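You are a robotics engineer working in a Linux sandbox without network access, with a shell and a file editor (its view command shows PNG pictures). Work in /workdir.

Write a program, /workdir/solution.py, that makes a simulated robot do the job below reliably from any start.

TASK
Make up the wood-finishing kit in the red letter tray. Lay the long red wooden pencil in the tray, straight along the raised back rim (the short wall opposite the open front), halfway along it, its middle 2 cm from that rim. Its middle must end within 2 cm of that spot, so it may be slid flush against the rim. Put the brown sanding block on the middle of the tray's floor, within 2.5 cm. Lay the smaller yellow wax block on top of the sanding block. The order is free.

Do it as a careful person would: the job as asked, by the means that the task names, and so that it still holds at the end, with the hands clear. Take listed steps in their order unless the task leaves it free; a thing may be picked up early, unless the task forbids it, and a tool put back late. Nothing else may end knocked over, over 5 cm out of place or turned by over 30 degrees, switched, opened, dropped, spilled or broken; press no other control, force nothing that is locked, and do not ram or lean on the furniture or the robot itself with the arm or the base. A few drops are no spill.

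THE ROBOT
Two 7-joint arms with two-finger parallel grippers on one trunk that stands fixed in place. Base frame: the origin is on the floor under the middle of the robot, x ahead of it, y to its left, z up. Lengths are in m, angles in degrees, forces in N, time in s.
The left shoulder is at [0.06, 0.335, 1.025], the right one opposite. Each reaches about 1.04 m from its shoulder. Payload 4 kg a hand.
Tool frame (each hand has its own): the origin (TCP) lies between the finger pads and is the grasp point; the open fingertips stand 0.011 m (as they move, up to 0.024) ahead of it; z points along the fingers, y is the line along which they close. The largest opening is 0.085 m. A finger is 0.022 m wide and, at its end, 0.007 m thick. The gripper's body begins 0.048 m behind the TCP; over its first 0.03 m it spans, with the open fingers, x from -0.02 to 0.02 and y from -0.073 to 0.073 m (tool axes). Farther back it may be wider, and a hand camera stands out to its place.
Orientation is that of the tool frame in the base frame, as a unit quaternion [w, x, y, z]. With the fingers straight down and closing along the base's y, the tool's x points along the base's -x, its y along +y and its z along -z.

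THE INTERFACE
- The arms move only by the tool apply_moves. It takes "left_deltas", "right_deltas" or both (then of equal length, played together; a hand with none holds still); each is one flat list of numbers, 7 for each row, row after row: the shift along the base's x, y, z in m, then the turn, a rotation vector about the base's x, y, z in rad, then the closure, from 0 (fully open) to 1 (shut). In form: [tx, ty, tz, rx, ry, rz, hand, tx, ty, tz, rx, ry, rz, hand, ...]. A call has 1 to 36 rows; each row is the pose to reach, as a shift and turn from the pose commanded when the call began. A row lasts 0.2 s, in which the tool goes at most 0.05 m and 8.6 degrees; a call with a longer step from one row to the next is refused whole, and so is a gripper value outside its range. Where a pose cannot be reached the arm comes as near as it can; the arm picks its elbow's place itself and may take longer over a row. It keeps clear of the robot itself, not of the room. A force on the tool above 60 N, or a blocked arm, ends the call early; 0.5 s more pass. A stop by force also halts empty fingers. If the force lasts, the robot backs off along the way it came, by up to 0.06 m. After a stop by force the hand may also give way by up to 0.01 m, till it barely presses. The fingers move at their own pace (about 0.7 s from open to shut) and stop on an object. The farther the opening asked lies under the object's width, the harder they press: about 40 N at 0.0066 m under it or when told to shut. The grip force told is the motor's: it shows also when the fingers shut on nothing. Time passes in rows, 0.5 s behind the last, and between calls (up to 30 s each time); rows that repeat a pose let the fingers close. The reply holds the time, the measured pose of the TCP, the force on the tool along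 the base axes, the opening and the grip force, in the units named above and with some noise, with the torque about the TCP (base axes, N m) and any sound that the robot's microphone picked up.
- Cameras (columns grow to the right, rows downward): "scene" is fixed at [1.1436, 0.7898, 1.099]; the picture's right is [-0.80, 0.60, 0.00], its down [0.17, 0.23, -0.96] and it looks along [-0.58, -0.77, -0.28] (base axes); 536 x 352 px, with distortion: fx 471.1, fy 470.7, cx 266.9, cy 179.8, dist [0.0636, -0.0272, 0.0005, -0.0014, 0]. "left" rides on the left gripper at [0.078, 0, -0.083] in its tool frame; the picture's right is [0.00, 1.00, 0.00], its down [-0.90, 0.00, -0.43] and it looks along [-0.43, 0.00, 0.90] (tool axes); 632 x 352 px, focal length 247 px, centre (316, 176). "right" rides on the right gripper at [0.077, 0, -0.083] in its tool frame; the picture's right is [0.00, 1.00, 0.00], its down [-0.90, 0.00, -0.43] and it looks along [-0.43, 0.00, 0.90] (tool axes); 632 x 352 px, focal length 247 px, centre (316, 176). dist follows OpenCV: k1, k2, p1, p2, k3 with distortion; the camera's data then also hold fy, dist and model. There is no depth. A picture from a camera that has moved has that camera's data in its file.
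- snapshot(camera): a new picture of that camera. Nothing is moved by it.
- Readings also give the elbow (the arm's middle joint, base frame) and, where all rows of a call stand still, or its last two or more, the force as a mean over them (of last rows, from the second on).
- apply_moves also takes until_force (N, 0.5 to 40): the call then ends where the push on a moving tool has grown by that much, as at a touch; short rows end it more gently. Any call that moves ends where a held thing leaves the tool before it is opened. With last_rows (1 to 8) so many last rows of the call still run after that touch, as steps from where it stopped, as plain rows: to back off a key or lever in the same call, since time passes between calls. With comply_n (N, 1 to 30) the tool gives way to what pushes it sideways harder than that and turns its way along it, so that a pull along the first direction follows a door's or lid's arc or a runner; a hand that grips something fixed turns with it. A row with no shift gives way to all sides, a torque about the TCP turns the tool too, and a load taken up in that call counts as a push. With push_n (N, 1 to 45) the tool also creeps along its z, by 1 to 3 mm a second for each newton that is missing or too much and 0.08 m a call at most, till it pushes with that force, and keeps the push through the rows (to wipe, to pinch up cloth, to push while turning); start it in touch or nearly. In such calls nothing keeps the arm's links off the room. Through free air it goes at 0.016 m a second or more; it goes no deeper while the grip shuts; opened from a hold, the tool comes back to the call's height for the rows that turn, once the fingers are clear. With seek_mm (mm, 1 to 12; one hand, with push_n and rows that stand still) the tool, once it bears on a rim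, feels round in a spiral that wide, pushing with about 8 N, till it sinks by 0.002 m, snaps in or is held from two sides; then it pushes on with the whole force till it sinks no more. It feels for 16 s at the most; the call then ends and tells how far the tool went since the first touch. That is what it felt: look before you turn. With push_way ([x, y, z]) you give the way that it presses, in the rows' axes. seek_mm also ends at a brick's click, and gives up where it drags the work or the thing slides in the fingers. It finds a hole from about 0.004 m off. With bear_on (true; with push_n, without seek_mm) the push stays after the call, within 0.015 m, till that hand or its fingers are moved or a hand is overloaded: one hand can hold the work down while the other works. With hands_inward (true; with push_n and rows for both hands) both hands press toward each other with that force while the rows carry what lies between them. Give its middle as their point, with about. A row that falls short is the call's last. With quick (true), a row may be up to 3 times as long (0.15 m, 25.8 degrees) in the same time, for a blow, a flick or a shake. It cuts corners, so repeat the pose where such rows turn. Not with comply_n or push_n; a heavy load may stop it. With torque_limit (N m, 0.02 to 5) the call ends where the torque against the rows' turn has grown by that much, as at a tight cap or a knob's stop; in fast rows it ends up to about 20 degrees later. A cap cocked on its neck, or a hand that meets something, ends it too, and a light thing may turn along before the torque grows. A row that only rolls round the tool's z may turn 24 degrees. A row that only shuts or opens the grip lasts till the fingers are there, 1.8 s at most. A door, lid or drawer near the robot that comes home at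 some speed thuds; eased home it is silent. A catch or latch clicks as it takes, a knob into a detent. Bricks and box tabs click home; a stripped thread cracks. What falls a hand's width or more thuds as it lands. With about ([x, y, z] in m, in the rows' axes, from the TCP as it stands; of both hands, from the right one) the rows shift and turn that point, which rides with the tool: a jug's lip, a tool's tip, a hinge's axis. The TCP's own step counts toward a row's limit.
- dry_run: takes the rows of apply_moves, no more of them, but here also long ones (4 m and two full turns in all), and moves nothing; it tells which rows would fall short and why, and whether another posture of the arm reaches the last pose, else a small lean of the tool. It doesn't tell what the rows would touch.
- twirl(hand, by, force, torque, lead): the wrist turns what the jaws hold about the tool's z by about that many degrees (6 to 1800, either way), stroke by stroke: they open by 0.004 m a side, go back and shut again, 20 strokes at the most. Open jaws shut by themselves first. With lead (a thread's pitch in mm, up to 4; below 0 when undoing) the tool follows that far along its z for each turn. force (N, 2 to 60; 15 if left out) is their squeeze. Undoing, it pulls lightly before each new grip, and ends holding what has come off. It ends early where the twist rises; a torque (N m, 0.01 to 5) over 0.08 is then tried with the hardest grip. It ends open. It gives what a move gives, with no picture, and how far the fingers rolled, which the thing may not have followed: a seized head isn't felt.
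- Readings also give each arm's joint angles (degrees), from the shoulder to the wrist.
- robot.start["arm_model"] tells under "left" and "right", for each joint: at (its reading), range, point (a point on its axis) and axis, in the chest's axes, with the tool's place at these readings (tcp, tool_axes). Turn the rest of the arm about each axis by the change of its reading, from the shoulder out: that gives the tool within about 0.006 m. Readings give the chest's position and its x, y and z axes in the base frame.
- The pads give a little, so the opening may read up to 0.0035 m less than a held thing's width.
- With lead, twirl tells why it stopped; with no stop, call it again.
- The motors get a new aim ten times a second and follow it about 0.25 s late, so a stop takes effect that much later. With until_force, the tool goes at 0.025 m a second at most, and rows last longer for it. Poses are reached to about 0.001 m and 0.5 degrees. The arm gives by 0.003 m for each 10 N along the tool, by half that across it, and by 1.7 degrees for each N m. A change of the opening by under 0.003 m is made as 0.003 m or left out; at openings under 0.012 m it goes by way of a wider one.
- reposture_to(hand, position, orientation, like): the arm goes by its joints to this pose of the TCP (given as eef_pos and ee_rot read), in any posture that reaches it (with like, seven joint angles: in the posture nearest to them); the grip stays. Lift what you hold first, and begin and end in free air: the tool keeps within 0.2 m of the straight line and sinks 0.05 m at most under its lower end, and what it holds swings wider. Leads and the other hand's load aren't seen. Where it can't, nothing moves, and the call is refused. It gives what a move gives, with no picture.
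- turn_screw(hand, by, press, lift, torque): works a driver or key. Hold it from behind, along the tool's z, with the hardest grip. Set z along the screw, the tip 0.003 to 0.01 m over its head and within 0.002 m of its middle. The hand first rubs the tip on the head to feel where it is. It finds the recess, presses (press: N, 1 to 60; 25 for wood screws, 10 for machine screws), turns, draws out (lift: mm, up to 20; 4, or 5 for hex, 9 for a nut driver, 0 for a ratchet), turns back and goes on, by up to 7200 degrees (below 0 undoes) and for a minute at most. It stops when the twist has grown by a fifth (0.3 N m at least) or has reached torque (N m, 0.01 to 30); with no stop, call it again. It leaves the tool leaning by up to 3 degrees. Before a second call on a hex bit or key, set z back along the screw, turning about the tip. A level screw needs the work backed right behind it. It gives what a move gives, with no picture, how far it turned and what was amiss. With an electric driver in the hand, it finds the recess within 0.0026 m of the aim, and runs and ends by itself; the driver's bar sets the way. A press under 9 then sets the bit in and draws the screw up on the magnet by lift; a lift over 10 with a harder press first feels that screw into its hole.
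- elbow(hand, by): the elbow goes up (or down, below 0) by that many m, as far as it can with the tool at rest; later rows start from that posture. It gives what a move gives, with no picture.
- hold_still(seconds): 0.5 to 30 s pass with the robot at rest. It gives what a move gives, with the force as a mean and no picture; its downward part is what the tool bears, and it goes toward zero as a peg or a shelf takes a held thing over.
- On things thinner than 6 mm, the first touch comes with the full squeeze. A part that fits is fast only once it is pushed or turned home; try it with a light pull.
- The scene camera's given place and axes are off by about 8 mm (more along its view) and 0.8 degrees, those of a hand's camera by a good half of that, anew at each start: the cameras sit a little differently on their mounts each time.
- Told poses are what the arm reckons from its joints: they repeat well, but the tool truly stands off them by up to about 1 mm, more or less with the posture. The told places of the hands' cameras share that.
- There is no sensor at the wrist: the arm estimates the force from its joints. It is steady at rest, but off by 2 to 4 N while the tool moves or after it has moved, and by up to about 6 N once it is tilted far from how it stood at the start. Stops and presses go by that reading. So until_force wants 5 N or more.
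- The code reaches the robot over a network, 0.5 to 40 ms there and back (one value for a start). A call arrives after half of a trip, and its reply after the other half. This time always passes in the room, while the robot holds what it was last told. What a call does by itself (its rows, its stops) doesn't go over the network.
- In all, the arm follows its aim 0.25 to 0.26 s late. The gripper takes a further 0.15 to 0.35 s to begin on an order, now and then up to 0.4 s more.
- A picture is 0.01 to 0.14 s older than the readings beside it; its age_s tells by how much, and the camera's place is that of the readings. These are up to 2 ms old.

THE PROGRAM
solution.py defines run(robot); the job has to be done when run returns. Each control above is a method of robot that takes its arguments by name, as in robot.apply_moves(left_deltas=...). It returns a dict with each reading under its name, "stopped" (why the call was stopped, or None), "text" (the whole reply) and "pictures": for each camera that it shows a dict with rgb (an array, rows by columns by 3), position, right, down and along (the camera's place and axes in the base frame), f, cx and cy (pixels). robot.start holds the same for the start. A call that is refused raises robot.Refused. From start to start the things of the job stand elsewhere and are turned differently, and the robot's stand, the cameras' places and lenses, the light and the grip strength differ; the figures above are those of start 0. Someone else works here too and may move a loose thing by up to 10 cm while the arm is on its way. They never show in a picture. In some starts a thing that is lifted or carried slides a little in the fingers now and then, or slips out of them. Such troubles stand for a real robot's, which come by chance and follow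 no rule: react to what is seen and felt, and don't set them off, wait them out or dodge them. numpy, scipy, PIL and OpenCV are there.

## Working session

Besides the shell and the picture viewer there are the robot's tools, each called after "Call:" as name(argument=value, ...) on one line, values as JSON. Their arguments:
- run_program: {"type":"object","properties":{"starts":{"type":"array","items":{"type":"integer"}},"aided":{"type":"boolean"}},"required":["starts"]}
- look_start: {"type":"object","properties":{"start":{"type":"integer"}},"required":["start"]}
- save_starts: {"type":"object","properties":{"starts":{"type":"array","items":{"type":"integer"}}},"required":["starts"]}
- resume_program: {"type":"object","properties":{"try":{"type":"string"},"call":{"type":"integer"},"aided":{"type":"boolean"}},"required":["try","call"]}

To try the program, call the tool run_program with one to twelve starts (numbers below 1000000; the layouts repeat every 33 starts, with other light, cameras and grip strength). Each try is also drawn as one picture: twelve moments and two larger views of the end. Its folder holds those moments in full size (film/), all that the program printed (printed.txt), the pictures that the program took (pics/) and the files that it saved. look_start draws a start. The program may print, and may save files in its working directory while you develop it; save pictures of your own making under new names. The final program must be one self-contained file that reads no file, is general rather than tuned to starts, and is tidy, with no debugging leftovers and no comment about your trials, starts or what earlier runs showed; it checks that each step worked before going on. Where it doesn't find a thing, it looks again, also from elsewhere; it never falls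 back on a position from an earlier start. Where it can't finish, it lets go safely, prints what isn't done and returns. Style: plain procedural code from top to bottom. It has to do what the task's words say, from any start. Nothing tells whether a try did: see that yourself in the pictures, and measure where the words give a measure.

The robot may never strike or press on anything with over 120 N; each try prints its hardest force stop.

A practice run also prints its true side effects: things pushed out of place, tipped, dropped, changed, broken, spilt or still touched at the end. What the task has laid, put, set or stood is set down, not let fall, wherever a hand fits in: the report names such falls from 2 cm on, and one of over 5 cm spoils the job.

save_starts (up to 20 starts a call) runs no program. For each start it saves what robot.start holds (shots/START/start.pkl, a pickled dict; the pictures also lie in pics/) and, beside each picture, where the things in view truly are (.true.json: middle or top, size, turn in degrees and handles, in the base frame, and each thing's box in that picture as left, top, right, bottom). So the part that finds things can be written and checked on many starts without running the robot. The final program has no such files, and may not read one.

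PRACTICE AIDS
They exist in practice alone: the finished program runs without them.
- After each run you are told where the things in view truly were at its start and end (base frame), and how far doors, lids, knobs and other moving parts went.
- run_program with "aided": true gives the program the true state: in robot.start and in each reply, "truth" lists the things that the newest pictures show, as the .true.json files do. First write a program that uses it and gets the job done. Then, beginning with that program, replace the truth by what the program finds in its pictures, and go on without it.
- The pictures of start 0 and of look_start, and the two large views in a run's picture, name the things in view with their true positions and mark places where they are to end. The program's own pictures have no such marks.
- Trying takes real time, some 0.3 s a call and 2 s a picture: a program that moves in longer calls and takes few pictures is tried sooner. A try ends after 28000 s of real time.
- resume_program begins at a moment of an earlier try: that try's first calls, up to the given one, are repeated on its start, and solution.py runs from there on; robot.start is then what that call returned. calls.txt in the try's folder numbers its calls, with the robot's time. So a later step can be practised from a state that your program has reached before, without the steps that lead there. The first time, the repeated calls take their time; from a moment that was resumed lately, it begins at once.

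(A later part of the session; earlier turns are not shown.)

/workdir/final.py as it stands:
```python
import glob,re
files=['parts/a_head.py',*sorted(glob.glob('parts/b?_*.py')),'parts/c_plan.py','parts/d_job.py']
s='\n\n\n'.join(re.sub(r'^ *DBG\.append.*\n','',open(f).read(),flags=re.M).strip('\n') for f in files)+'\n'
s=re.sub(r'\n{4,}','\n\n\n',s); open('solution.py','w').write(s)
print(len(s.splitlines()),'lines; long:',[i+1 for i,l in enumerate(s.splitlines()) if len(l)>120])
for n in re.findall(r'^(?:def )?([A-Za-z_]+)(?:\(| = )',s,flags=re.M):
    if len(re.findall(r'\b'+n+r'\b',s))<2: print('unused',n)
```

```bash
cd /workdir && python final.py && wc solution.py && sed -n 1,420p solution.py
```

```text
1350 lines; long: []
unused run
 1350  8281 66242 solution.py
"""Makes up the wood-finishing kit: pencil, sanding block and wax block into the letter tray.

The hands' cameras look over the bench, one thing is put in its place, and they look again, till all three lie
right. A thing that can't be grasped where it lies is first slid free with the fingertips.
"""
import functools
import itertools

import cv2
import numpy as np
from scipy.ndimage import map_coordinates
from scipy.optimize import least_squares, minimize
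from scipy.spatial.transform import Rotation

PENCIL, SANDER, WAX = "pencil", "sanding block", "wax block"
SIZE = {PENCIL: np.array([0.172, 0.0075, 0.0075]),
        SANDER: np.array([0.110, 0.062, 0.030]),
        WAX: np.array([0.080, 0.050, 0.022])}
TABLE = 0.74                                  # height of the bench top
TRAY = np.array([0.33, 0.24, 0.066])          # inside the walls; its x runs from the open front to the back rim
FLOOR = 0.004                                 # thickness of the tray's floor
STUB = 0.028                                  # length of the wall stubs beside the open front
LIP = 0.009                                   # height of the lip between them
PENCIL_SPOT = 0.149                           # from the tray's middle: 2 cm short of the back rim
TOLERANCE = {PENCIL: 0.0135, SANDER: 0.018, WAX: 0.014}
MOST_TRIES = 14                               # for each thing
CLEAR_HEIGHT = TABLE + 0.115                  # with the TCP here, the fingers pass over the tray's walls
AHEAD = np.array([0.7, 0.0, TABLE])           # where the search for the tray begins
LOOKOUTS = ((-0.14, 0.26, 0.33),              # where the left hand looks from, counted from the tray's middle;
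            (-0.09, 0.05, 0.27),              # the right hand's places mirror these
            (-0.22, 0.16, 0.25),
            (-0.08, 0.15, 0.15))

SIDE = {"left": 1, "right": -1}
SHOULDER = np.array([0.06, 0.335, 1.025])
WRIST_BACK = 0.31                             # from the TCP back to the wrist's centre
WRIST_REACH = 0.724                           # from the shoulder to the wrist's centre, at most
POSTURE = [9, 10, -3, 100, 12, 35, -19]       # joint angles at the lookout that leave every joint room
OPEN = 0.085
UP = np.array([0.0, 0.0, 1.0])
FINGERS_DOWN = np.diag([-1.0, 1.0, -1.0])


# ---------------------------------------------------------------- geometry
# A pose is a pair: position and rotation matrix. A box is a pose and a size.

def turn(vector):
    return Rotation.from_rotvec(vector).as_matrix()


def turn_about(axis, degrees):
    return turn(np.eye(3)[axis] * np.radians(degrees))


def unit(vector):
    return vector / max(np.linalg.norm(vector), 1e-9)


def level(vector):
    return unit(vector * [1, 1, 0])


def heading(vector):
    return np.degrees(np.arctan2(vector[1], vector[0]))


def line_angle(a, b):
    """Angle between two undirected lines, in degrees."""
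    return np.degrees(np.arccos(min(1.0, abs(unit(a) @ unit(b)))))


def shifted(pose, offset):
    return pose[0] + offset, pose[1]


def at_height(pose, height):
    return shifted(pose, UP * (height - pose[0][2]))


def corners(box):
    middle, axes, size = box
    return middle + (np.array(list(itertools.product((-0.5, 0.5), repeat=3))) * size) @ axes.T


def top_face(box):
    """The face of a box that looks most nearly up, as a thin box."""
    middle, axes, size = box
    upward = np.arange(3) == np.argmax(np.abs(axes[2]))
    return middle + axes @ (upward * np.sign(axes[2]) * size / 2), axes, np.where(upward, 0.0002, size)


def lies_flat(pose):
    return abs(pose[1][2, 2]) > np.cos(np.radians(10))


def stands_up(pose):
    return abs(pose[1][2, 2]) < 0.3


def box_distance(points, box):
    middle, axes, size = box
    beyond = np.abs((points - middle) @ axes) - size / 2
    return np.linalg.norm(np.maximum(beyond, 0), axis=-1) + np.minimum(beyond.max(axis=-1), 0)


def tray_boxes(tray, wall=0.003):
    """Floor, side walls, back wall, front stubs and lip. The tray's position is the middle of its underside."""
    length, width, height = TRAY
    end, side = (length + wall) / 2, (width + wall) / 2
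    parts = [((0, 0, FLOOR / 2), (length + 2 * wall, width + 2 * wall, FLOOR))]
    parts += [((0, sign * side, height / 2), (length + 2 * wall, wall, height)) for sign in (1, -1)]
    parts += [((end, 0, height / 2), (wall, width + 2 * wall, height))]
    parts += [((-end, sign * (side - STUB / 2), height / 2), (wall, STUB, height)) for sign in (1, -1)]
    parts += [((-end, 0, LIP / 2), (wall, width, LIP))]
    return [(tray[0] + tray[1] @ middle, tray[1], np.array(size)) for middle, size in parts]


def over_tray(tray, points, margin=0.0):
    return np.all(np.abs(((points - tray[0]) @ tray[1])[..., :2]) < TRAY[:2] / 2 + margin, axis=-1)


def ground_height(tray, point):
    return TABLE + FLOOR * over_tray(tray, point)


# ---------------------------------------------------------------- moving the arms

def tool_pose(job, hand):
    w, x, y, z = job["readings"][hand + "_ee_rot"]
    return np.array(job["readings"][hand + "_eef_pos"]), Rotation.from_quat([x, y, z, w]).as_matrix()


def grip_width(job, hand):
    return job["readings"][hand + "_grip_width"]


def lean_and_spin(hand, axes):
    """Splits an orientation into a lean from the vertical and a spin, counted the way the wrist has room."""
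    pivot = np.cross(-UP, axes[:, 2])
    lean = unit(pivot) * np.arctan2(np.linalg.norm(pivot), -axes[2, 2])
    spin = SIDE[hand] * heading((turn(-lean) @ axes @ FINGERS_DOWN)[:, 0])
    return lean, (spin + 40) % 360 - 40


def orientation(hand, lean, spin):
    return turn(lean) @ turn_about(2, SIDE[hand] * spin) @ FINGERS_DOWN


def stretch_to(points):
    """Level distance from the nearer shoulder."""
    return np.hypot(points[..., 0] - SHOULDER[0], np.abs(points[..., 1]) - SHOULDER[1])


def shoulder_to_wrist(hand, pose):
    return pose[0] - WRIST_BACK * pose[1][:, 2] - SHOULDER * [1, SIDE[hand], 1]


def wrist_distance(hand, pose):
    return np.linalg.norm(shoulder_to_wrist(hand, pose))


def drawn_in(hand, pose):
    """The pose, drawn toward the shoulder if it lies just out of reach."""
    excess = max(0.0, wrist_distance(hand, pose) - WRIST_REACH - 0.004)
    return shifted(pose, -excess * level(shoulder_to_wrist(hand, pose)))


def steps_between(hand, start, end, step):
    """Poses from `start` (left out) to `end`, each within a row's travel of the last."""
    (lean0, spin0), (lean1, spin1) = lean_and_spin(hand, start[1]), lean_and_spin(hand, end[1])
    degrees = np.degrees(np.linalg.norm(lean1 - lean0)) + abs(spin1 - spin0)
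    count = int(np.ceil(max(np.linalg.norm(end[0] - start[0]) / step, degrees / 8, 1)))
    return [(start[0] + part * (end[0] - start[0]),
             orientation(hand, lean0 + part * (lean1 - lean0), spin0 + part * (spin1 - spin0)))
            for part in np.arange(1, count + 1) / count]


def is_at(job, hand, pose):
    return len(steps_between(hand, tool_pose(job, hand), pose, 0.01)) == 1


def move(job, hand, poses, opening, step=0.04, **options):
    """Takes the tool through the poses, by `step` metres a row. Returns False if it was stopped or fell short."""
    poses = [drawn_in(hand, pose) for pose in poses]
    path = [pose for start, end in zip([tool_pose(job, hand), *poses], poses)
            for pose in steps_between(hand, start, end, step)]
    closure = float(np.clip(1 - opening / OPEN, 0, 1))
    while path:
        position, axes = tool_pose(job, hand)
        path[:1], rows = steps_between(hand, (position, axes), path[0], 0.045), []
        while path and len(rows) < 36 and (not rows or np.linalg.norm(rows[-1][3:6]) < 2.9):
            pose = path.pop(0)
            rows.append([*(pose[0] - position), *Rotation.from_matrix(pose[1] @ axes.T).as_rotvec(), closure])
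        try:
            job["readings"] = job["robot"].apply_moves(**{hand + "_deltas": np.ravel(rows).tolist()}, **options)
        except job["robot"].Refused as refusal:
            print(f"A move of the {hand} arm was refused: {refusal}")
            return False
        if job["readings"]["stopped"] or not is_at(job, hand, pose):
            return False
    return True


def take_posture(job, hand, pose):
    """Takes the tool to a pose in free air by way of the joints, which unwinds the arm."""
    x, y, z, w = Rotation.from_matrix(pose[1]).as_quat()
    try:
        job["readings"] = job["robot"].reposture_to(hand=hand, position=pose[0].tolist(), orientation=[w, x, y, z],
                                                    like=POSTURE)
    except job["robot"].Refused:
        print(f"The {hand} arm keeps its posture.")


def shift(job, hand, offset, opening, step=0.04, **options):
    return move(job, hand, [shifted(tool_pose(job, hand), offset)], opening, step, **options)


def set_grip(job, hand, opening):
    move(job, hand, [tool_pose(job, hand)] * 3, opening)


# ---------------------------------------------------------------- cameras

def project(view, points):
    local = (points - view["position"]) @ view["axes"]
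    flat = local[..., :2] / np.maximum(local[..., 2:], 0.01)
    square = np.minimum(np.sum(flat ** 2, axis=-1, keepdims=True), 1.0)
    return flat * (1 + view["dist"][0] * square + view["dist"][1] * square ** 2) * view["focal"] + view["centre"]


def rays(view, pixels):
    flat = (np.asarray(pixels, float) - view["centre"]) / view["focal"]
    square = np.sum(flat ** 2, axis=-1, keepdims=True)
    flat = flat / (1 + view["dist"][0] * square + view["dist"][1] * square ** 2)
    return np.concatenate([flat, np.ones_like(square)], axis=-1) @ view["axes"].T


def on_level(view, pixels, height):
    """Where the pixels' lines of sight meet a level plane."""
    ways = rays(view, pixels)
    return view["position"] + ways * (height - view["position"][2]) / np.minimum(ways[..., 2:], -0.01)


def sample(image, pixels):
    if image.ndim == 3:
        return np.stack([sample(image[..., channel], pixels) for channel in range(image.shape[2])], axis=-1)
    return map_coordinates(image, [pixels[..., 1], pixels[..., 0]], output=float, order=1, mode="nearest")


def in_picture(view, pixels, margin=2):
    return np.all((pixels > margin) & (pixels < np.array(view["rgb"].shape[1::-1]) - 1 - margin), axis=-1)


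def pad_edges():
    """Points just on the dark and just on the light side of the open pads' edges, in the tool frame."""
    edges = [((-0.007, 0.0426, 0.011), (0.007, 0.0426, 0.011), (0, -1, 0)),
             ((-0.011, 0.0426, 0.007), (-0.011, 0.0426, -0.025), (-0.5, -0.9, 0)),
             ((0.011, 0.0437, 0.007), (0.011, 0.0437, -0.025), (0.5, 0.9, 0)),
             ((-0.009, 0.0426, -0.0265), (0.009, 0.0426, -0.0265), (0, -0.7, 0)),
             ((0.011, 0.0445, -0.0265), (0.011, 0.0480, -0.0265), (1, 0, 0))]
    dark, light = [], []
    for (start, end, across), sign in itertools.product(edges, (1, -1)):
        line, step = np.linspace(start, end, 10), 0.0005 * np.array(across)
        dark.append((line - step) * [1, sign, 1])
        light.append((line + step) * [1, sign, 1])
    return np.array([np.concatenate(dark), np.concatenate(light)])


def calibrate(camera):
    """Finds how a hand's camera sits on its mount from where it sees the open finger pads."""
    told, edges = camera["told"], pad_edges()
    shade = np.mean(camera["finger pictures"], axis=0)

    def contrast(image, offsets, twist):
        view = dict(told, axes=told["axes"] @ turn(twist))
        values = sample(image, project(view, edges - offsets[..., None, None, :]))
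        return np.tanh(2 * (values[..., 1, :] - values[..., 0, :])).mean(axis=-1)

    steps = np.arange(-12, 13) * 0.001
    grid = np.array(list(itertools.product(steps, steps, 2 * steps))) @ told["axes"].T
    rough = grid[np.argmax(contrast(cv2.GaussianBlur(shade, (0, 0), 1.5), grid, np.zeros(3)))]
    sharp = cv2.GaussianBlur(shade, (0, 0), 0.7)
    start = np.r_[rough * 1000, 0, 0, 0]
    best = minimize(lambda x: 0.002 * x[3:] @ x[3:] - contrast(sharp, x[:3] / 1000, x[3:] / 200), start,
                    method="Nelder-Mead", options={"initial_simplex": start + 0.5 * np.eye(7, 6), "xatol": 0.01}).x
    camera["error"] = (best[:3] / 1000 @ told["axes"], turn(best[3:] / 200))


def finger_mask(job, hand, view):
    """The pixels that the hand's own fingers cover."""
    position, axes = tool_pose(job, hand)
    spheres = hand_spheres(grip_width(job, hand))
    points = position + spheres[:, :3] @ axes.T
    depths = (points - view["position"]) @ view["axes"][:, 2]
    mask = np.zeros(view["hue"].shape, np.uint8)
    for pixel, depth, radius in zip(project(view, points), depths, spheres[:, 3]):
        if radius < 0.01 and depth > 0.03:
            cv2.circle(mask, np.round(pixel).astype(int), int(view["focal"][0] * radius / depth) + 3, 1, -1)
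    return mask


def true_colours(camera, rgb):
    """A picture with the colour cast taken out that its camera shows on the white bench."""
    smooth = cv2.GaussianBlur(rgb, (0, 0), 0.7)
    if len(camera["casts"]) < 3:
        whiteness = smooth.min(axis=2) * (smooth.max(axis=2) < 250)
        bench = np.median(smooth[whiteness >= np.percentile(whiteness, 92)], axis=0)
        camera["casts"].append(bench / bench.mean())
    return smooth / np.median(camera["casts"], axis=0).astype(np.float32) / 255


def make_view(job, hand, picture):
    """A hand's picture with its colours and its camera's place set right."""
    camera = job["cameras"].setdefault(hand, {"finger pictures": [], "casts": [], "tilt": (0, 0)})
    view = {"camera": hand, "position": np.array(picture["position"]),
            "axes": np.array([picture["right"], picture["down"], picture["along"]]).T,
            "focal": np.array([picture["f"], picture.get("fy", picture["f"])]),
            "centre": np.array([picture["cx"], picture["cy"]]) - 0.5, "dist": picture.get("dist", (0, 0))}
    rgb = np.asarray(picture["rgb"], np.float32)
    if len(camera["finger pictures"]) < 2 and grip_width(job, hand) > OPEN - 0.0007:
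        position, axes = tool_pose(job, hand)
        camera["finger pictures"].append(np.log(rgb.max(axis=2) + 10))
        camera["told"] = dict(view, position=(view["position"] - position) @ axes, axes=axes.T @ view["axes"])
        calibrate(camera)
    if "error" in camera:
        offset, twist = camera["error"]
        view["position"], view["axes"] = view["position"] + view["axes"] @ offset, view["axes"] @ twist
        view = tilted_view(view, camera["tilt"])
    view["rgb"] = true_colours(camera, rgb)
    hue, view["saturation"], view["value"] = cv2.split(cv2.cvtColor(view["rgb"], cv2.COLOR_RGB2HSV))
    view["hue"] = (hue + 180) % 360 - 180
    view["fingers"] = finger_mask(job, hand, view)
    return view


def look(job, hand):
    return make_view(job, hand, job["robot"].snapshot(camera=hand)["pictures"][hand])


# ---------------------------------------------------------------- finding the tray and the blocks

def disc(size):
    size = int(size) // 2 * 2 + 1
    return cv2.getStructuringElement(cv2.MORPH_ELLIPSE, (size, size))


def colour_mask(view, name):
    """The pixels that have the colour of the tray or of a block."""
    if name in view:
        return view[name]
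    hue, saturation, value = view["hue"], view["saturation"], view["value"]
    if name == "tray":
        mask = (hue > -14) & (hue < 14) & (saturation > 0.25) & (saturation * value > 0.13)
    else:
        mask = (hue > 18) & (hue < 62) & (saturation > 0.3) & (saturation * value > 0.11)
        weight = mask.astype(np.float32)
        waxy = weight * np.clip(hue - np.interp(saturation, (0.4, 0.5, 0.85, 0.95), (42, 35.5, 37.5, 34)), -4, 4)
        mask &= (cv2.GaussianBlur(waxy, (0, 0), 1.5) > 0) == (name == WAX)
    mask = cv2.morphologyEx(mask.astype(np.uint8), cv2.MORPH_CLOSE, disc(3))
    view[name] = cv2.morphologyEx(mask, cv2.MORPH_OPEN, disc(3 if name == "tray" else 5))
    return view[name]


def patches(mask):
    contours = cv2.findContours(mask, cv2.RETR_EXTERNAL, cv2.CHAIN_APPROX_NONE)[0]
    return [contour[:, 0].astype(np.float32) for contour in contours if cv2.contourArea(contour) > 80]


def silhouette(view, boxes, grow=0):
    mask = np.zeros(view["hue"].shape, np.uint8)
    for box in boxes:
        hull = cv2.convexHull(np.round(project(view, corners(box))).astype(np.int32))
        cv2.fillConvexPoly(mask, hull, 1)
    return cv2.dilate(mask, disc(2 * grow + 1)) > 0


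def hidden(view, points, boxes):
    """Which of the points lie behind one of the boxes."""
    result = np.zeros(points.shape[:-1], bool)
    for middle, axes, size in boxes:
        eye, ways = (view["position"] - middle) @ axes, (points - view["position"]) @ axes + 1e-12
        ends = np.array([(-size / 2 - eye) / ways, (size / 2 - eye) / ways])
        enter, leave = ends.min(axis=0).max(axis=-1), ends.max(axis=0).min(axis=-1)
        result |= (enter < leave) & (enter < 1) & (leave > 0)
    return result


def outline(view, patch, count, height=TABLE, screens=(), covers=()):
    """Edge points of a patch, and which are its own rather than the edge of something in front of it."""
    pick = np.linspace(0, len(patch) - 1, count).astype(int)
    tangent = (np.roll(patch, -3, axis=0) - np.roll(patch, 3, axis=0))[pick]
    outward = tangent[:, ::-1] * [-1, 1] / (np.linalg.norm(tangent, axis=1, keepdims=True) + 1e-6)
    steps = np.arange(-3.0, 3.6, 0.5)
    across = sample(view["rgb"], patch[pick, None] + steps[:, None] * outward[:, None])
    change = np.linalg.norm(across[:, 2:] - across[:, :-2], axis=2) ** 6 + 1e-20
    points = patch[pick] + outward * (change @ steps[1:-1] / change.sum(axis=1))[:, None]
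    beyond = points + 3 * outward
    own = in_picture(view, beyond) & (sample(view["value"], beyond) > 0.22)
    own &= ~hidden(view, on_level(view, beyond, height), screens)
    for mask in (view["fingers"], *covers):
        own &= sample(mask, beyond) < 0.3
    return {"view": view, "points": points, "own": own}


def beyond_box(view, points, box):
    """How far, in pixels, each point lies outside a box's silhouette."""
    pixels = project(view, corners(box))
    hull = pixels[cv2.convexHull(pixels.astype(np.float32), returnPoints=False)[:, 0]]
    sides = np.roll(hull, -1, axis=0) - hull
    normals = sides[:, ::-1] * [1, -1] / np.linalg.norm(sides, axis=1, keepdims=True)
    return (points @ normals.T - np.sum(hull * normals, axis=1)).max(axis=1)


def outline_errors(outlines, boxes):
    """How far, in mm, each edge point lies off the boxes' silhouette. Of a lone box, only the lit top may show."""
    errors = []
    for edge in outlines:
        view = edge["view"]
        error = np.min([beyond_box(view, edge["points"], box) for box in boxes], axis=0)
        if len(boxes) == 1:
```

```bash
cd /workdir && sed -n 420,900p solution.py
```

```text
        if len(boxes) == 1:
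            off_top = beyond_box(view, edge["points"], top_face(boxes[0]))
            error = np.where(edge["own"] & (np.abs(off_top) < np.abs(error)), off_top, error)
        depth = max((boxes[0][0] - view["position"]) @ view["axes"][:, 2], 0.1)
        errors.append(np.where(edge["own"], error, np.maximum(error, 0)) * 1000 * depth / view["focal"][0])
    return np.concatenate(errors)


def fit_outlines(outlines, pose, boxes_at, shifts, pivots):
    """Shifts and turns a pose in the given directions till it suits the outlines. Returns misfit (mm) and pose."""
    def pose_at(x):
        return pose[0] + x[:len(shifts)] @ shifts / 1000, turn(x[len(shifts):] @ pivots / 50) @ pose[1]

    x = np.zeros(len(shifts) + len(pivots))
    for scale in (6.0, 1.5):
        result = least_squares(lambda x: outline_errors(outlines, boxes_at(pose_at(x))), x, loss="cauchy",
                               f_scale=scale, x_scale=5.0, max_nfev=20, ftol=1e-3)
        x = result.x
    own = sum(edge["own"].sum() for edge in outlines)
    return np.minimum(np.abs(result.fun), 10).sum() / max(own, 1), pose_at(x)


def within_reach(point):
    return point[0] > 0.3 and abs(point[1]) < 0.7 and stretch_to(point) < 0.96


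def footprint(view, patch, height):
    """Middle, area and long direction of a patch taken as lying level."""
    points = on_level(view, patch, height)[:, :2].astype(np.float32)
    middle, sides, angle = cv2.minAreaRect(points)
    return np.array([*middle, height]), cv2.contourArea(points), angle + 90 * (sides[1] > sides[0])


def tray_outlines(views):
    """The outline of the largest red patch on the bench, in each view that shows one."""
    outlines = []
    for view in views:
        mask = cv2.morphologyEx(colour_mask(view, "tray"), cv2.MORPH_CLOSE, disc(5))
        cv2.fillPoly(mask, [patch.astype(np.int32) for patch in patches(mask)], 1)
        found = [(patch, *footprint(view, patch, TABLE + TRAY[2] / 2))
                 for patch in patches(cv2.morphologyEx(mask, cv2.MORPH_OPEN, disc(9)))]
        found = [item for item in found if within_reach(item[1]) and 0.03 < item[2] < 0.3]
        if found:
            patch, middle, _, angle = max(found, key=lambda item: item[2])
            edge = outline(view, patch, 160, covers=[colour_mask(view, name) for name in (SANDER, WAX)])
            outlines.append(dict(edge, middle=np.array([*middle[:2], TABLE]), angle=angle))
    return outlines


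def find_tray(views):
    """The tray's pose, or None. Its open front shows as a notch in its outline."""
    outlines = tray_outlines(views)
    if not outlines:
        return None
    starts = [(edge["middle"], turn_about(2, edge["angle"] + spin)) for edge in outlines for spin in (0, 90)]
    fits = [fit_outlines(outlines, pose, tray_boxes, np.eye(3)[:2], UP[None]) for pose in starts]
    position, axes = min(fits, key=lambda fit: fit[0])[1]
    starts = [(position + axes[:, 0] * along, turn_about(2, spin) @ axes)
              for along in (-0.015, 0.015) for spin in (0, 180)]
    fits += [fit_outlines(outlines, pose, tray_boxes, np.eye(3)[:2], UP[None]) for pose in starts]
    misfit, pose = min(fits, key=lambda fit: fit[0])
    return pose if misfit < 4 else None


def tilted_view(view, tilt):
    """The view with its hand camera tilted about the finger pads, which so keep their place in the picture."""
    twist = turn([*tilt, 0])
    pads = np.array([0.0, 0.035, 0.105])
    return dict(view, position=view["position"] + view["axes"] @ (pads - twist @ pads), axes=view["axes"] @ twist)


def align_cameras(job, views):
    """Finds what tilt the hands' cameras still have, as the one at which their views of the tray agree."""
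    tray, outlines = job["tray"], tray_outlines(views)

    def errors(x):
        tilts = dict(zip(SIDE, x[3:].reshape(2, 2) / 200))
        edges = [dict(edge, view=tilted_view(edge["view"], tilts[edge["view"]["camera"]])) for edge in outlines]
        pose = (tray[0] + [x[0] / 1000, x[1] / 1000, 0], turn_about(2, x[2]) @ tray[1])
        return np.concatenate([outline_errors(edges, tray_boxes(pose)), np.repeat(0.5 * x[3:], 16)])

    tilts = least_squares(errors, np.zeros(7), loss="cauchy", f_scale=2.0, x_scale=3.0).x[3:].reshape(2, 2) / 200
    for hand, tilt in zip(SIDE, tilts):
        job["cameras"][hand]["tilt"] = tilt


def block_boxes(name):
    """The box that stands for a block's outline; its rounded edges make it look a little smaller."""
    return lambda pose: [(*pose, SIZE[name] - 0.0018)]


def wall_screens(job):
    """The tray's walls, widened by the blur of their edges in a picture."""
    return [(middle, axes, size + 0.011) for middle, axes, size in tray_boxes(job["tray"])[1:]]


def block_outline(job, name, view, patch, height):
    covers = [colour_mask(view, WAX)] if name == SANDER else []
    screens = wall_screens(job)
    if name == WAX and job["things"][SANDER] is not None and height < job["things"][SANDER][0][2]:
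        screens.append((*job["things"][SANDER], SIZE[SANDER]))
    return outline(view, patch, 70, height, screens, covers)


def outlines_near(job, name, views, pose):
    """In each view, the outline of the block-coloured patch that lies about this pose."""
    outlines = []
    for view in views:
        near = silhouette(view, [(*pose, SIZE[name] + 0.03)]).astype(np.uint8)
        found = [patch for patch in patches(colour_mask(view, name)) if sample(near, patch).mean() > 0.3]
        if found:
            edge = block_outline(job, name, view, max(found, key=cv2.contourArea), pose[0][2] - SIZE[name][2] / 2)
            if edge["own"].mean() > 0.25:
                outlines.append(edge)
    return outlines


def resting_poses(job, name, view, patch):
    """Level poses that a patch may show: flat, on edge or on end, or flat on the other block."""
    middle, _, angle = footprint(view, patch, TABLE + SIZE[name][2] / 2)
    ground = ground_height(job["tray"], middle)
    faces = [(np.eye(3), ground), (turn_about(0, 90), ground), (turn_about(1, 90), ground)]
    if name == WAX and job["things"][SANDER] is not None:
        below = job["things"][SANDER][0]
        if np.linalg.norm(below - middle) < 0.09:
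            faces.insert(0, (np.eye(3), below[2] + SIZE[SANDER][2] / 2))
    for (axes, base), spin in itertools.product(faces, (0, 90)):
        yield footprint(view, patch, base + np.abs(axes[2]) @ SIZE[name] / 2)[0], turn_about(2, angle + spin) @ axes


def face_up(pose):
    return pose if pose[1][2, 2] >= 0 else (pose[0], pose[1] @ turn_about(0, 180))


def block_doubt(job, name, views, outlines, pose):
    """What speaks against a pose: no block's colour on its top, few edges in sight, or no way to rest like that."""
    middle, axes, size = top_face((*pose, SIZE[name]))
    points, misses = corners((middle, axes, 0.6 * size)), [0.0]
    for view in views:
        pixels = project(view, points)
        in_sight = in_picture(view, pixels) & (sample(view["fingers"], pixels) == 0)
        in_sight &= ~hidden(view, points, wall_screens(job))
        misses += list(1 - sample(colour_mask(view, SANDER) | colour_mask(view, WAX), pixels)[in_sight])
    cut_off = max(0.0, 0.8 - sum(edge["own"].mean() for edge in outlines))
    sunk = max(0.0, TABLE - 0.003 - corners((*pose, SIZE[name]))[:, 2].min())
    overhang = max(0.0, -0.01 - on_map(job["inside edge"], pose[0])[0])
    return 6 * np.mean(misses) + 4 * cut_off + 100 * sunk + 200 * overhang + 0.3 * (not lies_flat(pose))


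def fit_block(job, name, views, view, patch):
    """Misfit and pose of the block that a patch shows. It is taken as tilted only if no level pose suits."""
    boxes_at, best = block_boxes(name), (np.inf, None)
    for start in resting_poses(job, name, view, patch):
        outlines = outlines_near(job, name, views, start)
        if outlines:
            misfit, pose = fit_outlines(outlines, start, boxes_at, np.eye(3)[:2], UP[None])
            best = min(best, (misfit + block_doubt(job, name, views, outlines, pose), pose), key=lambda fit: fit[0])
        if best[0] < 0.7:
            return best
    outlines = outlines_near(job, name, views, best[1]) if 1.0 < best[0] < 10 else []
    if len(outlines) > 1:
        middle, _, angle = footprint(view, patch, TABLE + 0.035)
        for axis, degrees in ((0, 30), (0, -30), (1, 30), (1, -30), (0, 60), (0, -60)):
            start = (middle, turn_about(2, angle) @ turn_about(axis, degrees))
            misfit, pose = fit_outlines(outlines, start, boxes_at, np.eye(3), np.eye(3))
            tilt = np.degrees(np.arccos(min(1.0, np.abs(pose[1][2]).max())))
            if tilt > 10:
                misfit = 1.4 * misfit + 0.8 * (tilt < 19) + block_doubt(job, name, views, outlines, pose)
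                best = min(best, (misfit, face_up(pose)), key=lambda fit: fit[0])
    return best


def find_block(job, name, views):
    """A block's pose, or None."""
    found = []
    for view in views:
        for patch in patches(colour_mask(view, name)):
            middle, area, _ = footprint(view, cv2.convexHull(patch)[:, 0], TABLE + SIZE[name][2])
            share = area / SIZE[name][:2].prod()
            if within_reach(middle) and on_map(job["inside edge"], middle) > -0.012 and 0.25 < share < 4:
                found.append((abs(np.log(share / 1.1)), view, patch))
    best = (np.inf, None)
    for _, view, patch in sorted(found, key=lambda item: item[0])[:6]:
        if best[0] > 1.5 or beyond_box(view, patch, (*best[1], SIZE[name])).max() > 4:
            best = min(best, fit_block(job, name, views, view, patch), key=lambda fit: fit[0])
    return best[1] if best[0] < 3.2 else None


def close_block(job, name, view, pose):
    """A block's pose made more exact by a close view, or None if that doesn't show it there."""
    outlines = outlines_near(job, name, [view], pose)
    if not outlines:
        return None
    misfit, pose = fit_outlines(outlines, pose, block_boxes(name), np.eye(3)[:2], UP[None])
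    return pose if misfit < 2.8 else None


# ---------------------------------------------------------------- finding the pencil
# On the bench its red barrel shows; in the red tray only its wooden tip and its steel ferrule do.
# Its x runs toward the tip. PARTS tells where each part lies along it, and how much it counts.

PARTS = {"tip": (np.array([0.076, 0.081]), 1.0),
         "ferrule": (np.array([-0.074, -0.067]), 1.0),
         "barrel": (np.r_[-0.083, np.linspace(-0.06, 0.07, 11)], 2.5)}


def pencil_cues(job, view, depth):
    """For each part of the pencil, an image that is bright where a narrow spot of its colour stands out."""
    red, green, blue = cv2.split(view["rgb"] / (view["rgb"].sum(axis=2, keepdims=True) + 0.08))
    width = view["focal"][0] * SIZE[PENCIL][1] / depth
    blocks = colour_mask(view, SANDER) | colour_mask(view, WAX)
    blocks = cv2.dilate(cv2.morphologyEx(blocks, cv2.MORPH_OPEN, disc(1.3 * width + 3)), disc(0.7 * width + 7))
    free = (blocks == 0) & (view["fingers"] == 0) & (view["value"] > 0.16)
    walls = tray_boxes(job["tray"])[1:]
    slots = silhouette(view, [(middle + UP * 0.003, axes, size - [0.02, 0, 0.024])
                              for middle, axes, size in walls[:2]], 1)
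    bench = cv2.morphologyEx((view["saturation"] < 0.2).astype(np.uint8), cv2.MORPH_OPEN, disc(1.6 * width + 6))
    bench = cv2.dilate(bench, disc(1.6 * width + 6)) > 0
    tray = silhouette(view, tray_boxes(job["tray"]))
    beside_tray = cv2.morphologyEx((red - green) * ~tray, cv2.MORPH_OPEN, disc(0.3 * width + 3))
    cues = dict.fromkeys(PARTS, 0)
    for part, colour, usual, barred in (("tip", green - blue, 0.07, slots),
                                        ("ferrule", np.minimum(blue, 0.32), 0.1, slots | bench),
                                        ("barrel", red - green, 0.2, silhouette(view, walls, max(3, 0.6 * width))),
                                        ("barrel", beside_tray - 0.15, 0.1, tray)):
        contrast = cv2.morphologyEx(np.maximum(colour, 0), cv2.MORPH_TOPHAT, disc(1.6 * width + 6))
        cues[part] = np.maximum(cues[part], cv2.GaussianBlur(contrast / usual * (free & ~barred), (0, 0), 0.2 * width))
    return cues


def pencil_score(sights, middles, ways):
    """How well the pictures bear out pencils with these middles and directions."""
    sightlines = np.array([middles - view["position"] for view, _ in sights])
    end_on = np.sum(sightlines * ways, axis=-1) ** 2 / np.sum(sightlines ** 2, axis=-1)
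    trusts = np.minimum(2.5 * (1 - end_on), 1)[..., None]  # a view along the pencil tells nothing
    score = 0
    for part, (places, weight) in PARTS.items():
        points = middles[..., None, :] + places[:, None] * ways[..., None, :]
        signs = []
        for view, cues in sights:
            pixels = project(view, points)
            signs.append(np.tanh(np.maximum(sample(cues[part], pixels) - 0.15, 0)) * in_picture(view, pixels, 0))
        signs = trusts * signs
        score = score + weight * (0.6 * signs.max(axis=0) + 0.4 * signs.mean(axis=0)).mean(axis=-1)
    return score


def pencil_way(azimuth, slope):
    azimuth, slope = np.radians(azimuth), np.radians(slope)
    return np.stack([np.cos(azimuth) * np.cos(slope), np.sin(azimuth) * np.cos(slope),
                     np.sin(slope) * np.ones_like(azimuth)], axis=-1)


def pencil_height(base, slope, place=0.0):
    """Height of a place along a pencil whose lower end rests at the height `base`."""
    rise = np.sin(np.radians(slope))
    return base + SIZE[PENCIL][2] / 2 + abs(rise) * SIZE[PENCIL][0] / 2 + rise * place


def pencil_doubt(job, middle, way):
    """What speaks against a pencil: that it passes through a wall or a block, or rests on nothing."""
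    points = middle + np.linspace(-0.086, 0.086, 87)[:, None] * way
    gaps = np.min([box_distance(points, box) for box in obstacles(job, PENCIL)], axis=0)
    piercing = np.clip(-gaps[3:-3].min() / 0.003, 0, 1)
    propped = middle[2] > pencil_height(TABLE + FLOOR, 0) + 0.001
    foot = points[np.argmin(points[:, 2])] if propped else middle
    on_bench = over_tray(job["tray"], foot) or on_map(job["inside edge"], foot)[0] > -0.01 and within_reach(middle)
    return 0.6 * piercing + (not on_bench) + propped * (0.15 + 25 * abs(gaps.min() - SIZE[PENCIL][2] / 2))


def brightest_spots(view, image, count):
    rows, columns = np.nonzero((image > 0.45) & (image == cv2.dilate(image, np.ones((15, 15), np.uint8))))
    spots = [(columns[i], rows[i]) for i in np.argsort(-image[rows, columns])]
    return [spot for spot in spots if within_reach(on_level(view, spot, TABLE))][:count]


def pencil_guesses(job, sights, rests):
    """Pencils through the pictures' likeliest spots: score, middle, azimuth, slope and base of each."""
    azimuths, guesses = np.arange(0, 360, 1.5), []
    for (view, cues), (part, places) in itertools.product(
            sights, (("tip", [0.079]), ("ferrule", [-0.07]), ("barrel", [-0.03, 0.04]))):
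        for spot, place, (slope, base) in itertools.product(brightest_spots(view, cues[part], 3), places, rests):
            ways = pencil_way(azimuths, slope)
            middles = on_level(view, spot, pencil_height(base, slope, place)) - place * ways
            scores = pencil_score(sights, middles, ways)
            best = np.argmax(scores)
            doubt = pencil_doubt(job, middles[best], ways[best])
            guesses.append((scores[best] - doubt, middles[best], azimuths[best], slope, base))
    return sorted(guesses, key=lambda guess: -guess[0])


def refine_pencil(job, sights, middle, azimuth, slope, base):
    """Score and pose of the best pencil near a guess."""
    if base <= TABLE + FLOOR:
        base = ground_height(job["tray"], middle - np.sign(slope) * pencil_way(azimuth, slope) * SIZE[PENCIL][0] / 2)

    def pose_at(x):
        tilt = slope + x[3:].sum()
        return (np.array([*(middle[:2] + x[:2] / 1000), pencil_height(base, tilt)]),
                turn_about(2, azimuth + x[2]) @ turn_about(1, -tilt))

    def loss(x):
        position, axes = pose_at(x)
        return pencil_doubt(job, position, axes[:, 0]) - pencil_score(sights, position, axes[:, 0])

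    slides = np.zeros((41, 4 if slope else 3))
    slides[:, :2] = np.linspace(-40, 40, 41)[:, None] * pencil_way(azimuth, 0)[:2]
    start = min(slides, key=loss)
    simplex = start + 2 * np.eye(len(start) + 1, len(start))
    result = minimize(loss, start, method="Nelder-Mead",
                      options={"initial_simplex": simplex, "xatol": 0.1, "fatol": 0.003})
    return -result.fun, pose_at(result.x)


def find_pencil(job, views):
    """The pencil's pose, lying or leaning, or None."""
    sights = [(view, pencil_cues(job, view, view["position"][2] - TABLE)) for view in views]
    tops = {round(corners(box)[:, 2].max(), 3) for box in obstacles(job, PENCIL)}
    lying = [(0, TABLE + FLOOR / 2)]
    propped = [(slope, TABLE + FLOOR / 2) for slope in range(-56, 57, 4) if slope] + [(0, top) for top in tops]
    best = (0, None)
    for rests in (lying, propped):
        for guess in pencil_guesses(job, sights, rests)[:4]:
            best = max(best, refine_pencil(job, sights, *guess[1:]), key=lambda fit: fit[0])
    return best[1] if best[0] > (2.0 if len(views) <= 4 else 1.7) else None


def close_pencil(job, view, pose):
    """The pencil's pose made more exact by a close view, or None if that doesn't show it there."""
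    middle, way = pose[0], pose[1][:, 0]
    sights = [(view, pencil_cues(job, view, (middle - view["position"]) @ view["axes"][:, 2]))]
    slope = round(np.degrees(np.arcsin(way[2])), 1)
    score, pose = refine_pencil(job, sights, middle, heading(way), slope, middle[2] - pencil_height(0, slope) - 1e-4)
    return pose if score > 1.1 else None


# ---------------------------------------------------------------- mapping the bench

CELL = 0.005
MAP = np.stack(np.meshgrid(np.arange(0.25, 1.15, CELL), np.arange(-0.8, 0.8, CELL), TABLE), axis=-1)[:, :, 0]


def on_map(image, points):
    return sample(image, np.atleast_2d((points - MAP[0, 0])[..., :2]) / CELL)


def distance_inside(mask):
    return cv2.distanceTransform(mask.astype(np.uint8), cv2.DIST_L2, 5) * CELL


def bare_bench(view):
    """The pixels of the plain, white areas, with the soft shadows at their borders."""
    value = view["value"]
    shade = cv2.GaussianBlur(np.log(value + 0.05), (0, 0), 1.2)
    plain = (cv2.morphologyEx(shade, cv2.MORPH_GRADIENT, disc(3)) < 0.06) & (view["saturation"] < 0.2)
    bright = plain & (value > 0.7 * np.percentile(value * plain, 96))
    count, labels = cv2.connectedComponents(bright.astype(np.uint8), connectivity=4)
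    areas = np.bincount(labels.ravel(), minlength=count)
    values = np.bincount(labels.ravel(), value.ravel(), count) / np.maximum(areas, 1) * (areas > 300)
    bare = (bright & (values > 0.8 * values.max())[labels]).astype(np.uint8)
    for _ in range(10):
        bare = cv2.dilate(bare, disc(3)) & plain
    return bare


def map_bench(job, views):
    """Maps how far each spot lies inside the bench's edge, and which spots something covers."""
    bare, seen = np.zeros((2, *MAP.shape[:2]), bool)
    for view in views:
        pixels = project(view, MAP)
        screened = silhouette(view, tray_boxes(job["tray"]), 7) | cv2.dilate(view["fingers"], disc(13))
        visible = in_picture(view, pixels) & (sample(screened, pixels) == 0)
        bare |= visible & (sample(bare_bench(view), pixels) > 0.5)
        seen |= visible
    joined = bare | (~seen & over_tray(job["tray"], MAP, 0.08))
    labels = cv2.connectedComponents(cv2.morphologyEx(joined.astype(np.uint8), cv2.MORPH_OPEN, disc(5)))[1]
    bare &= labels == np.median(labels[over_tray(job["tray"], MAP)])
    bench = np.zeros(bare.shape, np.uint8)
    solid = cv2.morphologyEx(bare.astype(np.uint8), cv2.MORPH_OPEN, disc(5)) | over_tray(job["tray"], MAP, -0.07)
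    rectangle = cv2.boxPoints(cv2.minAreaRect(cv2.findNonZero(solid)))
    cv2.fillConvexPoly(bench, np.round(rectangle).astype(np.int32), 1)
    job["inside edge"] = distance_inside(bench) - distance_inside(bench == 0)
    job["covered"] = seen & ~bare & (job["inside edge"] > 0.015)


def map_clutter(job, views):
    """Maps how far each spot lies from the things that are no part of the kit."""
    kit = [(*pose, SIZE[name] + 0.024) for name, pose in job["things"].items() if pose is not None]
    clutter = job["covered"] & ~np.any([hidden(view, MAP, kit) for view in views], axis=0)
    job["clear"] = distance_inside(cv2.morphologyEx(clutter.astype(np.uint8), cv2.MORPH_OPEN, disc(3)) == 0)


# ---------------------------------------------------------------- choosing grasps

def fingertip_reach(opening):
    """How far the fingertips stand ahead of the TCP; they swing forward as they close."""
    return np.sqrt(0.0575 ** 2 - (opening / 2 - 0.0055) ** 2) - 0.033


@functools.lru_cache(maxsize=None)
def hand_spheres(opening):
    """Fingers, links, palm, wrist and camera as spheres (x, y, z, radius) in the tool frame."""
    half, tip = opening / 2, fingertip_reach(opening)
    swing = 0.8 * (1 - opening / OPEN) - 0.12
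    knuckle = (half + 0.0255, tip - 0.051)
    crank = (0.0306 + 0.0317 * np.cos(swing), -0.0835 + 0.0317 * np.sin(swing))
    bars = [((half + 0.004, tip - 0.004), (half + 0.004, tip - 0.036), 0.007, 0.0045),
            ((half + 0.007, tip - 0.01), (half + 0.008, tip - 0.04), 0.003, 0.005),
            ((half + 0.008, tip - 0.045), knuckle, 0.007, 0.0065),
            (knuckle, crank, 0.008, 0.0065),
            ((half + 0.0075, tip - 0.0445), (0.0132, -0.0775), 0.014, 0.006)]
    spheres = [(0, 0, z, 0.042) for z in np.arange(-0.105, -WRIST_BACK, -0.02)]
    spheres += [(0.083, 0, -0.094, 0.033), (0.05, 0, -0.12, 0.025)]
    for start, end, depth, radius in bars:
        spheres += [(x, sign * y, z, radius) for y, z in np.linspace(start, end, 7)
                    for x in (-depth, 0, depth) for sign in (1, -1)]
    return np.array(spheres)


def obstacles(job, *ignored):
    """The tray's walls and the things of the kit, as boxes."""
    things = [(*pose, SIZE[name]) for name, pose in job["things"].items() if name not in ignored and pose is not None]
    return tray_boxes(job["tray"], 0.0075)[1:] + things


def load(job, name):
    """What moves when a thing is carried: the wax block rides on the sanding block, if it lies there."""
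    sander, wax = job["things"][SANDER], job["things"][WAX]
    riding = name == SANDER and wax is not None and np.linalg.norm(wax[0] - sander[0] - UP * 0.026) < 0.02
    return (SANDER, WAX) if riding else (name,)


def gap_between(box, others):
    middle, axes, size = box
    points = middle + (np.array(list(itertools.product(np.linspace(-0.5, 0.5, 7), repeat=3))) * size) @ axes.T
    return min(box_distance(points, other).min() for other in others)


def idle_hand(job, hand):
    """A box round the other hand."""
    position, axes = tool_pose(job, "right" if hand == "left" else "left")
    return position + axes @ [0.03, 0, -0.17], axes, np.array([0.2, 0.17, 0.42])


def crowding(job, pose, opening, boxes):
    """Cost of the hand's standing close to things in this pose; infinite where it would touch one."""
    spheres = hand_spheres(opening)
    points = pose[0] + spheres[:, :3] @ pose[1].T
    heights = points[:, 2] - spheres[:, 3] - ground_height(job["tray"], points)
    gap = min((box_distance(points, box) - spheres[:, 3]).min() for box in boxes)
    if gap < 0.001 or heights.min() < -0.001:
        return np.inf
    over_clutter = np.clip(1 - on_map(job["clear"], points) / 0.01, 0, 1) * np.clip(1 - heights / 0.1, 0, 1)
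    return (max(0.0, 0.012 - gap) / 0.005) ** 2 + 8 * over_clutter.max()


def strain(hand, pose):
    """Cost of a pose for the arm; infinite where it is out of reach."""
    distance, spin = wrist_distance(hand, pose), lean_and_spin(hand, pose[1])[1]
    if not 0.3 < distance < WRIST_REACH or not 25 < spin < 275 or pose[1][2, 2] > -0.55:
        return np.inf
    return (max(0.0, distance - 0.69) / 0.02) ** 2 + (max(0.0, abs(spin - 135) - 60) / 50) ** 2


def hands_for(job, name):
    """The hands that need not reach across the tray for a thing."""
    return [hand for hand in SIDE if SIDE[hand] * (job["things"][name][0] - job["tray"][0])[1] > -TRAY[1] / 2]


def on_ground(pencil):
    return lies_flat(pencil) and pencil[0][2] < TABLE + 0.014


def grasp_pose(name, pose, grasp, roll):
    """Tool pose that holds a thing lying in `pose`, rolled about the line that runs between the pads."""
    frame = pose[1] @ turn_about(2, grasp["spin"]) @ FINGERS_DOWN
    axes = frame @ turn_about(0, roll) @ turn_about(1, grasp["pitch"])
    below_middle = SIZE[name][2] / 2 - grasp["tip height"]
    pitch = np.radians(grasp["pitch"])
    beyond_middle = (below_middle - 0.011 * abs(np.sin(pitch))) / np.cos(pitch)
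    lower_finger = (grasp["width"] / 2 + 0.0075) * abs(np.sin(np.radians(roll)))
```

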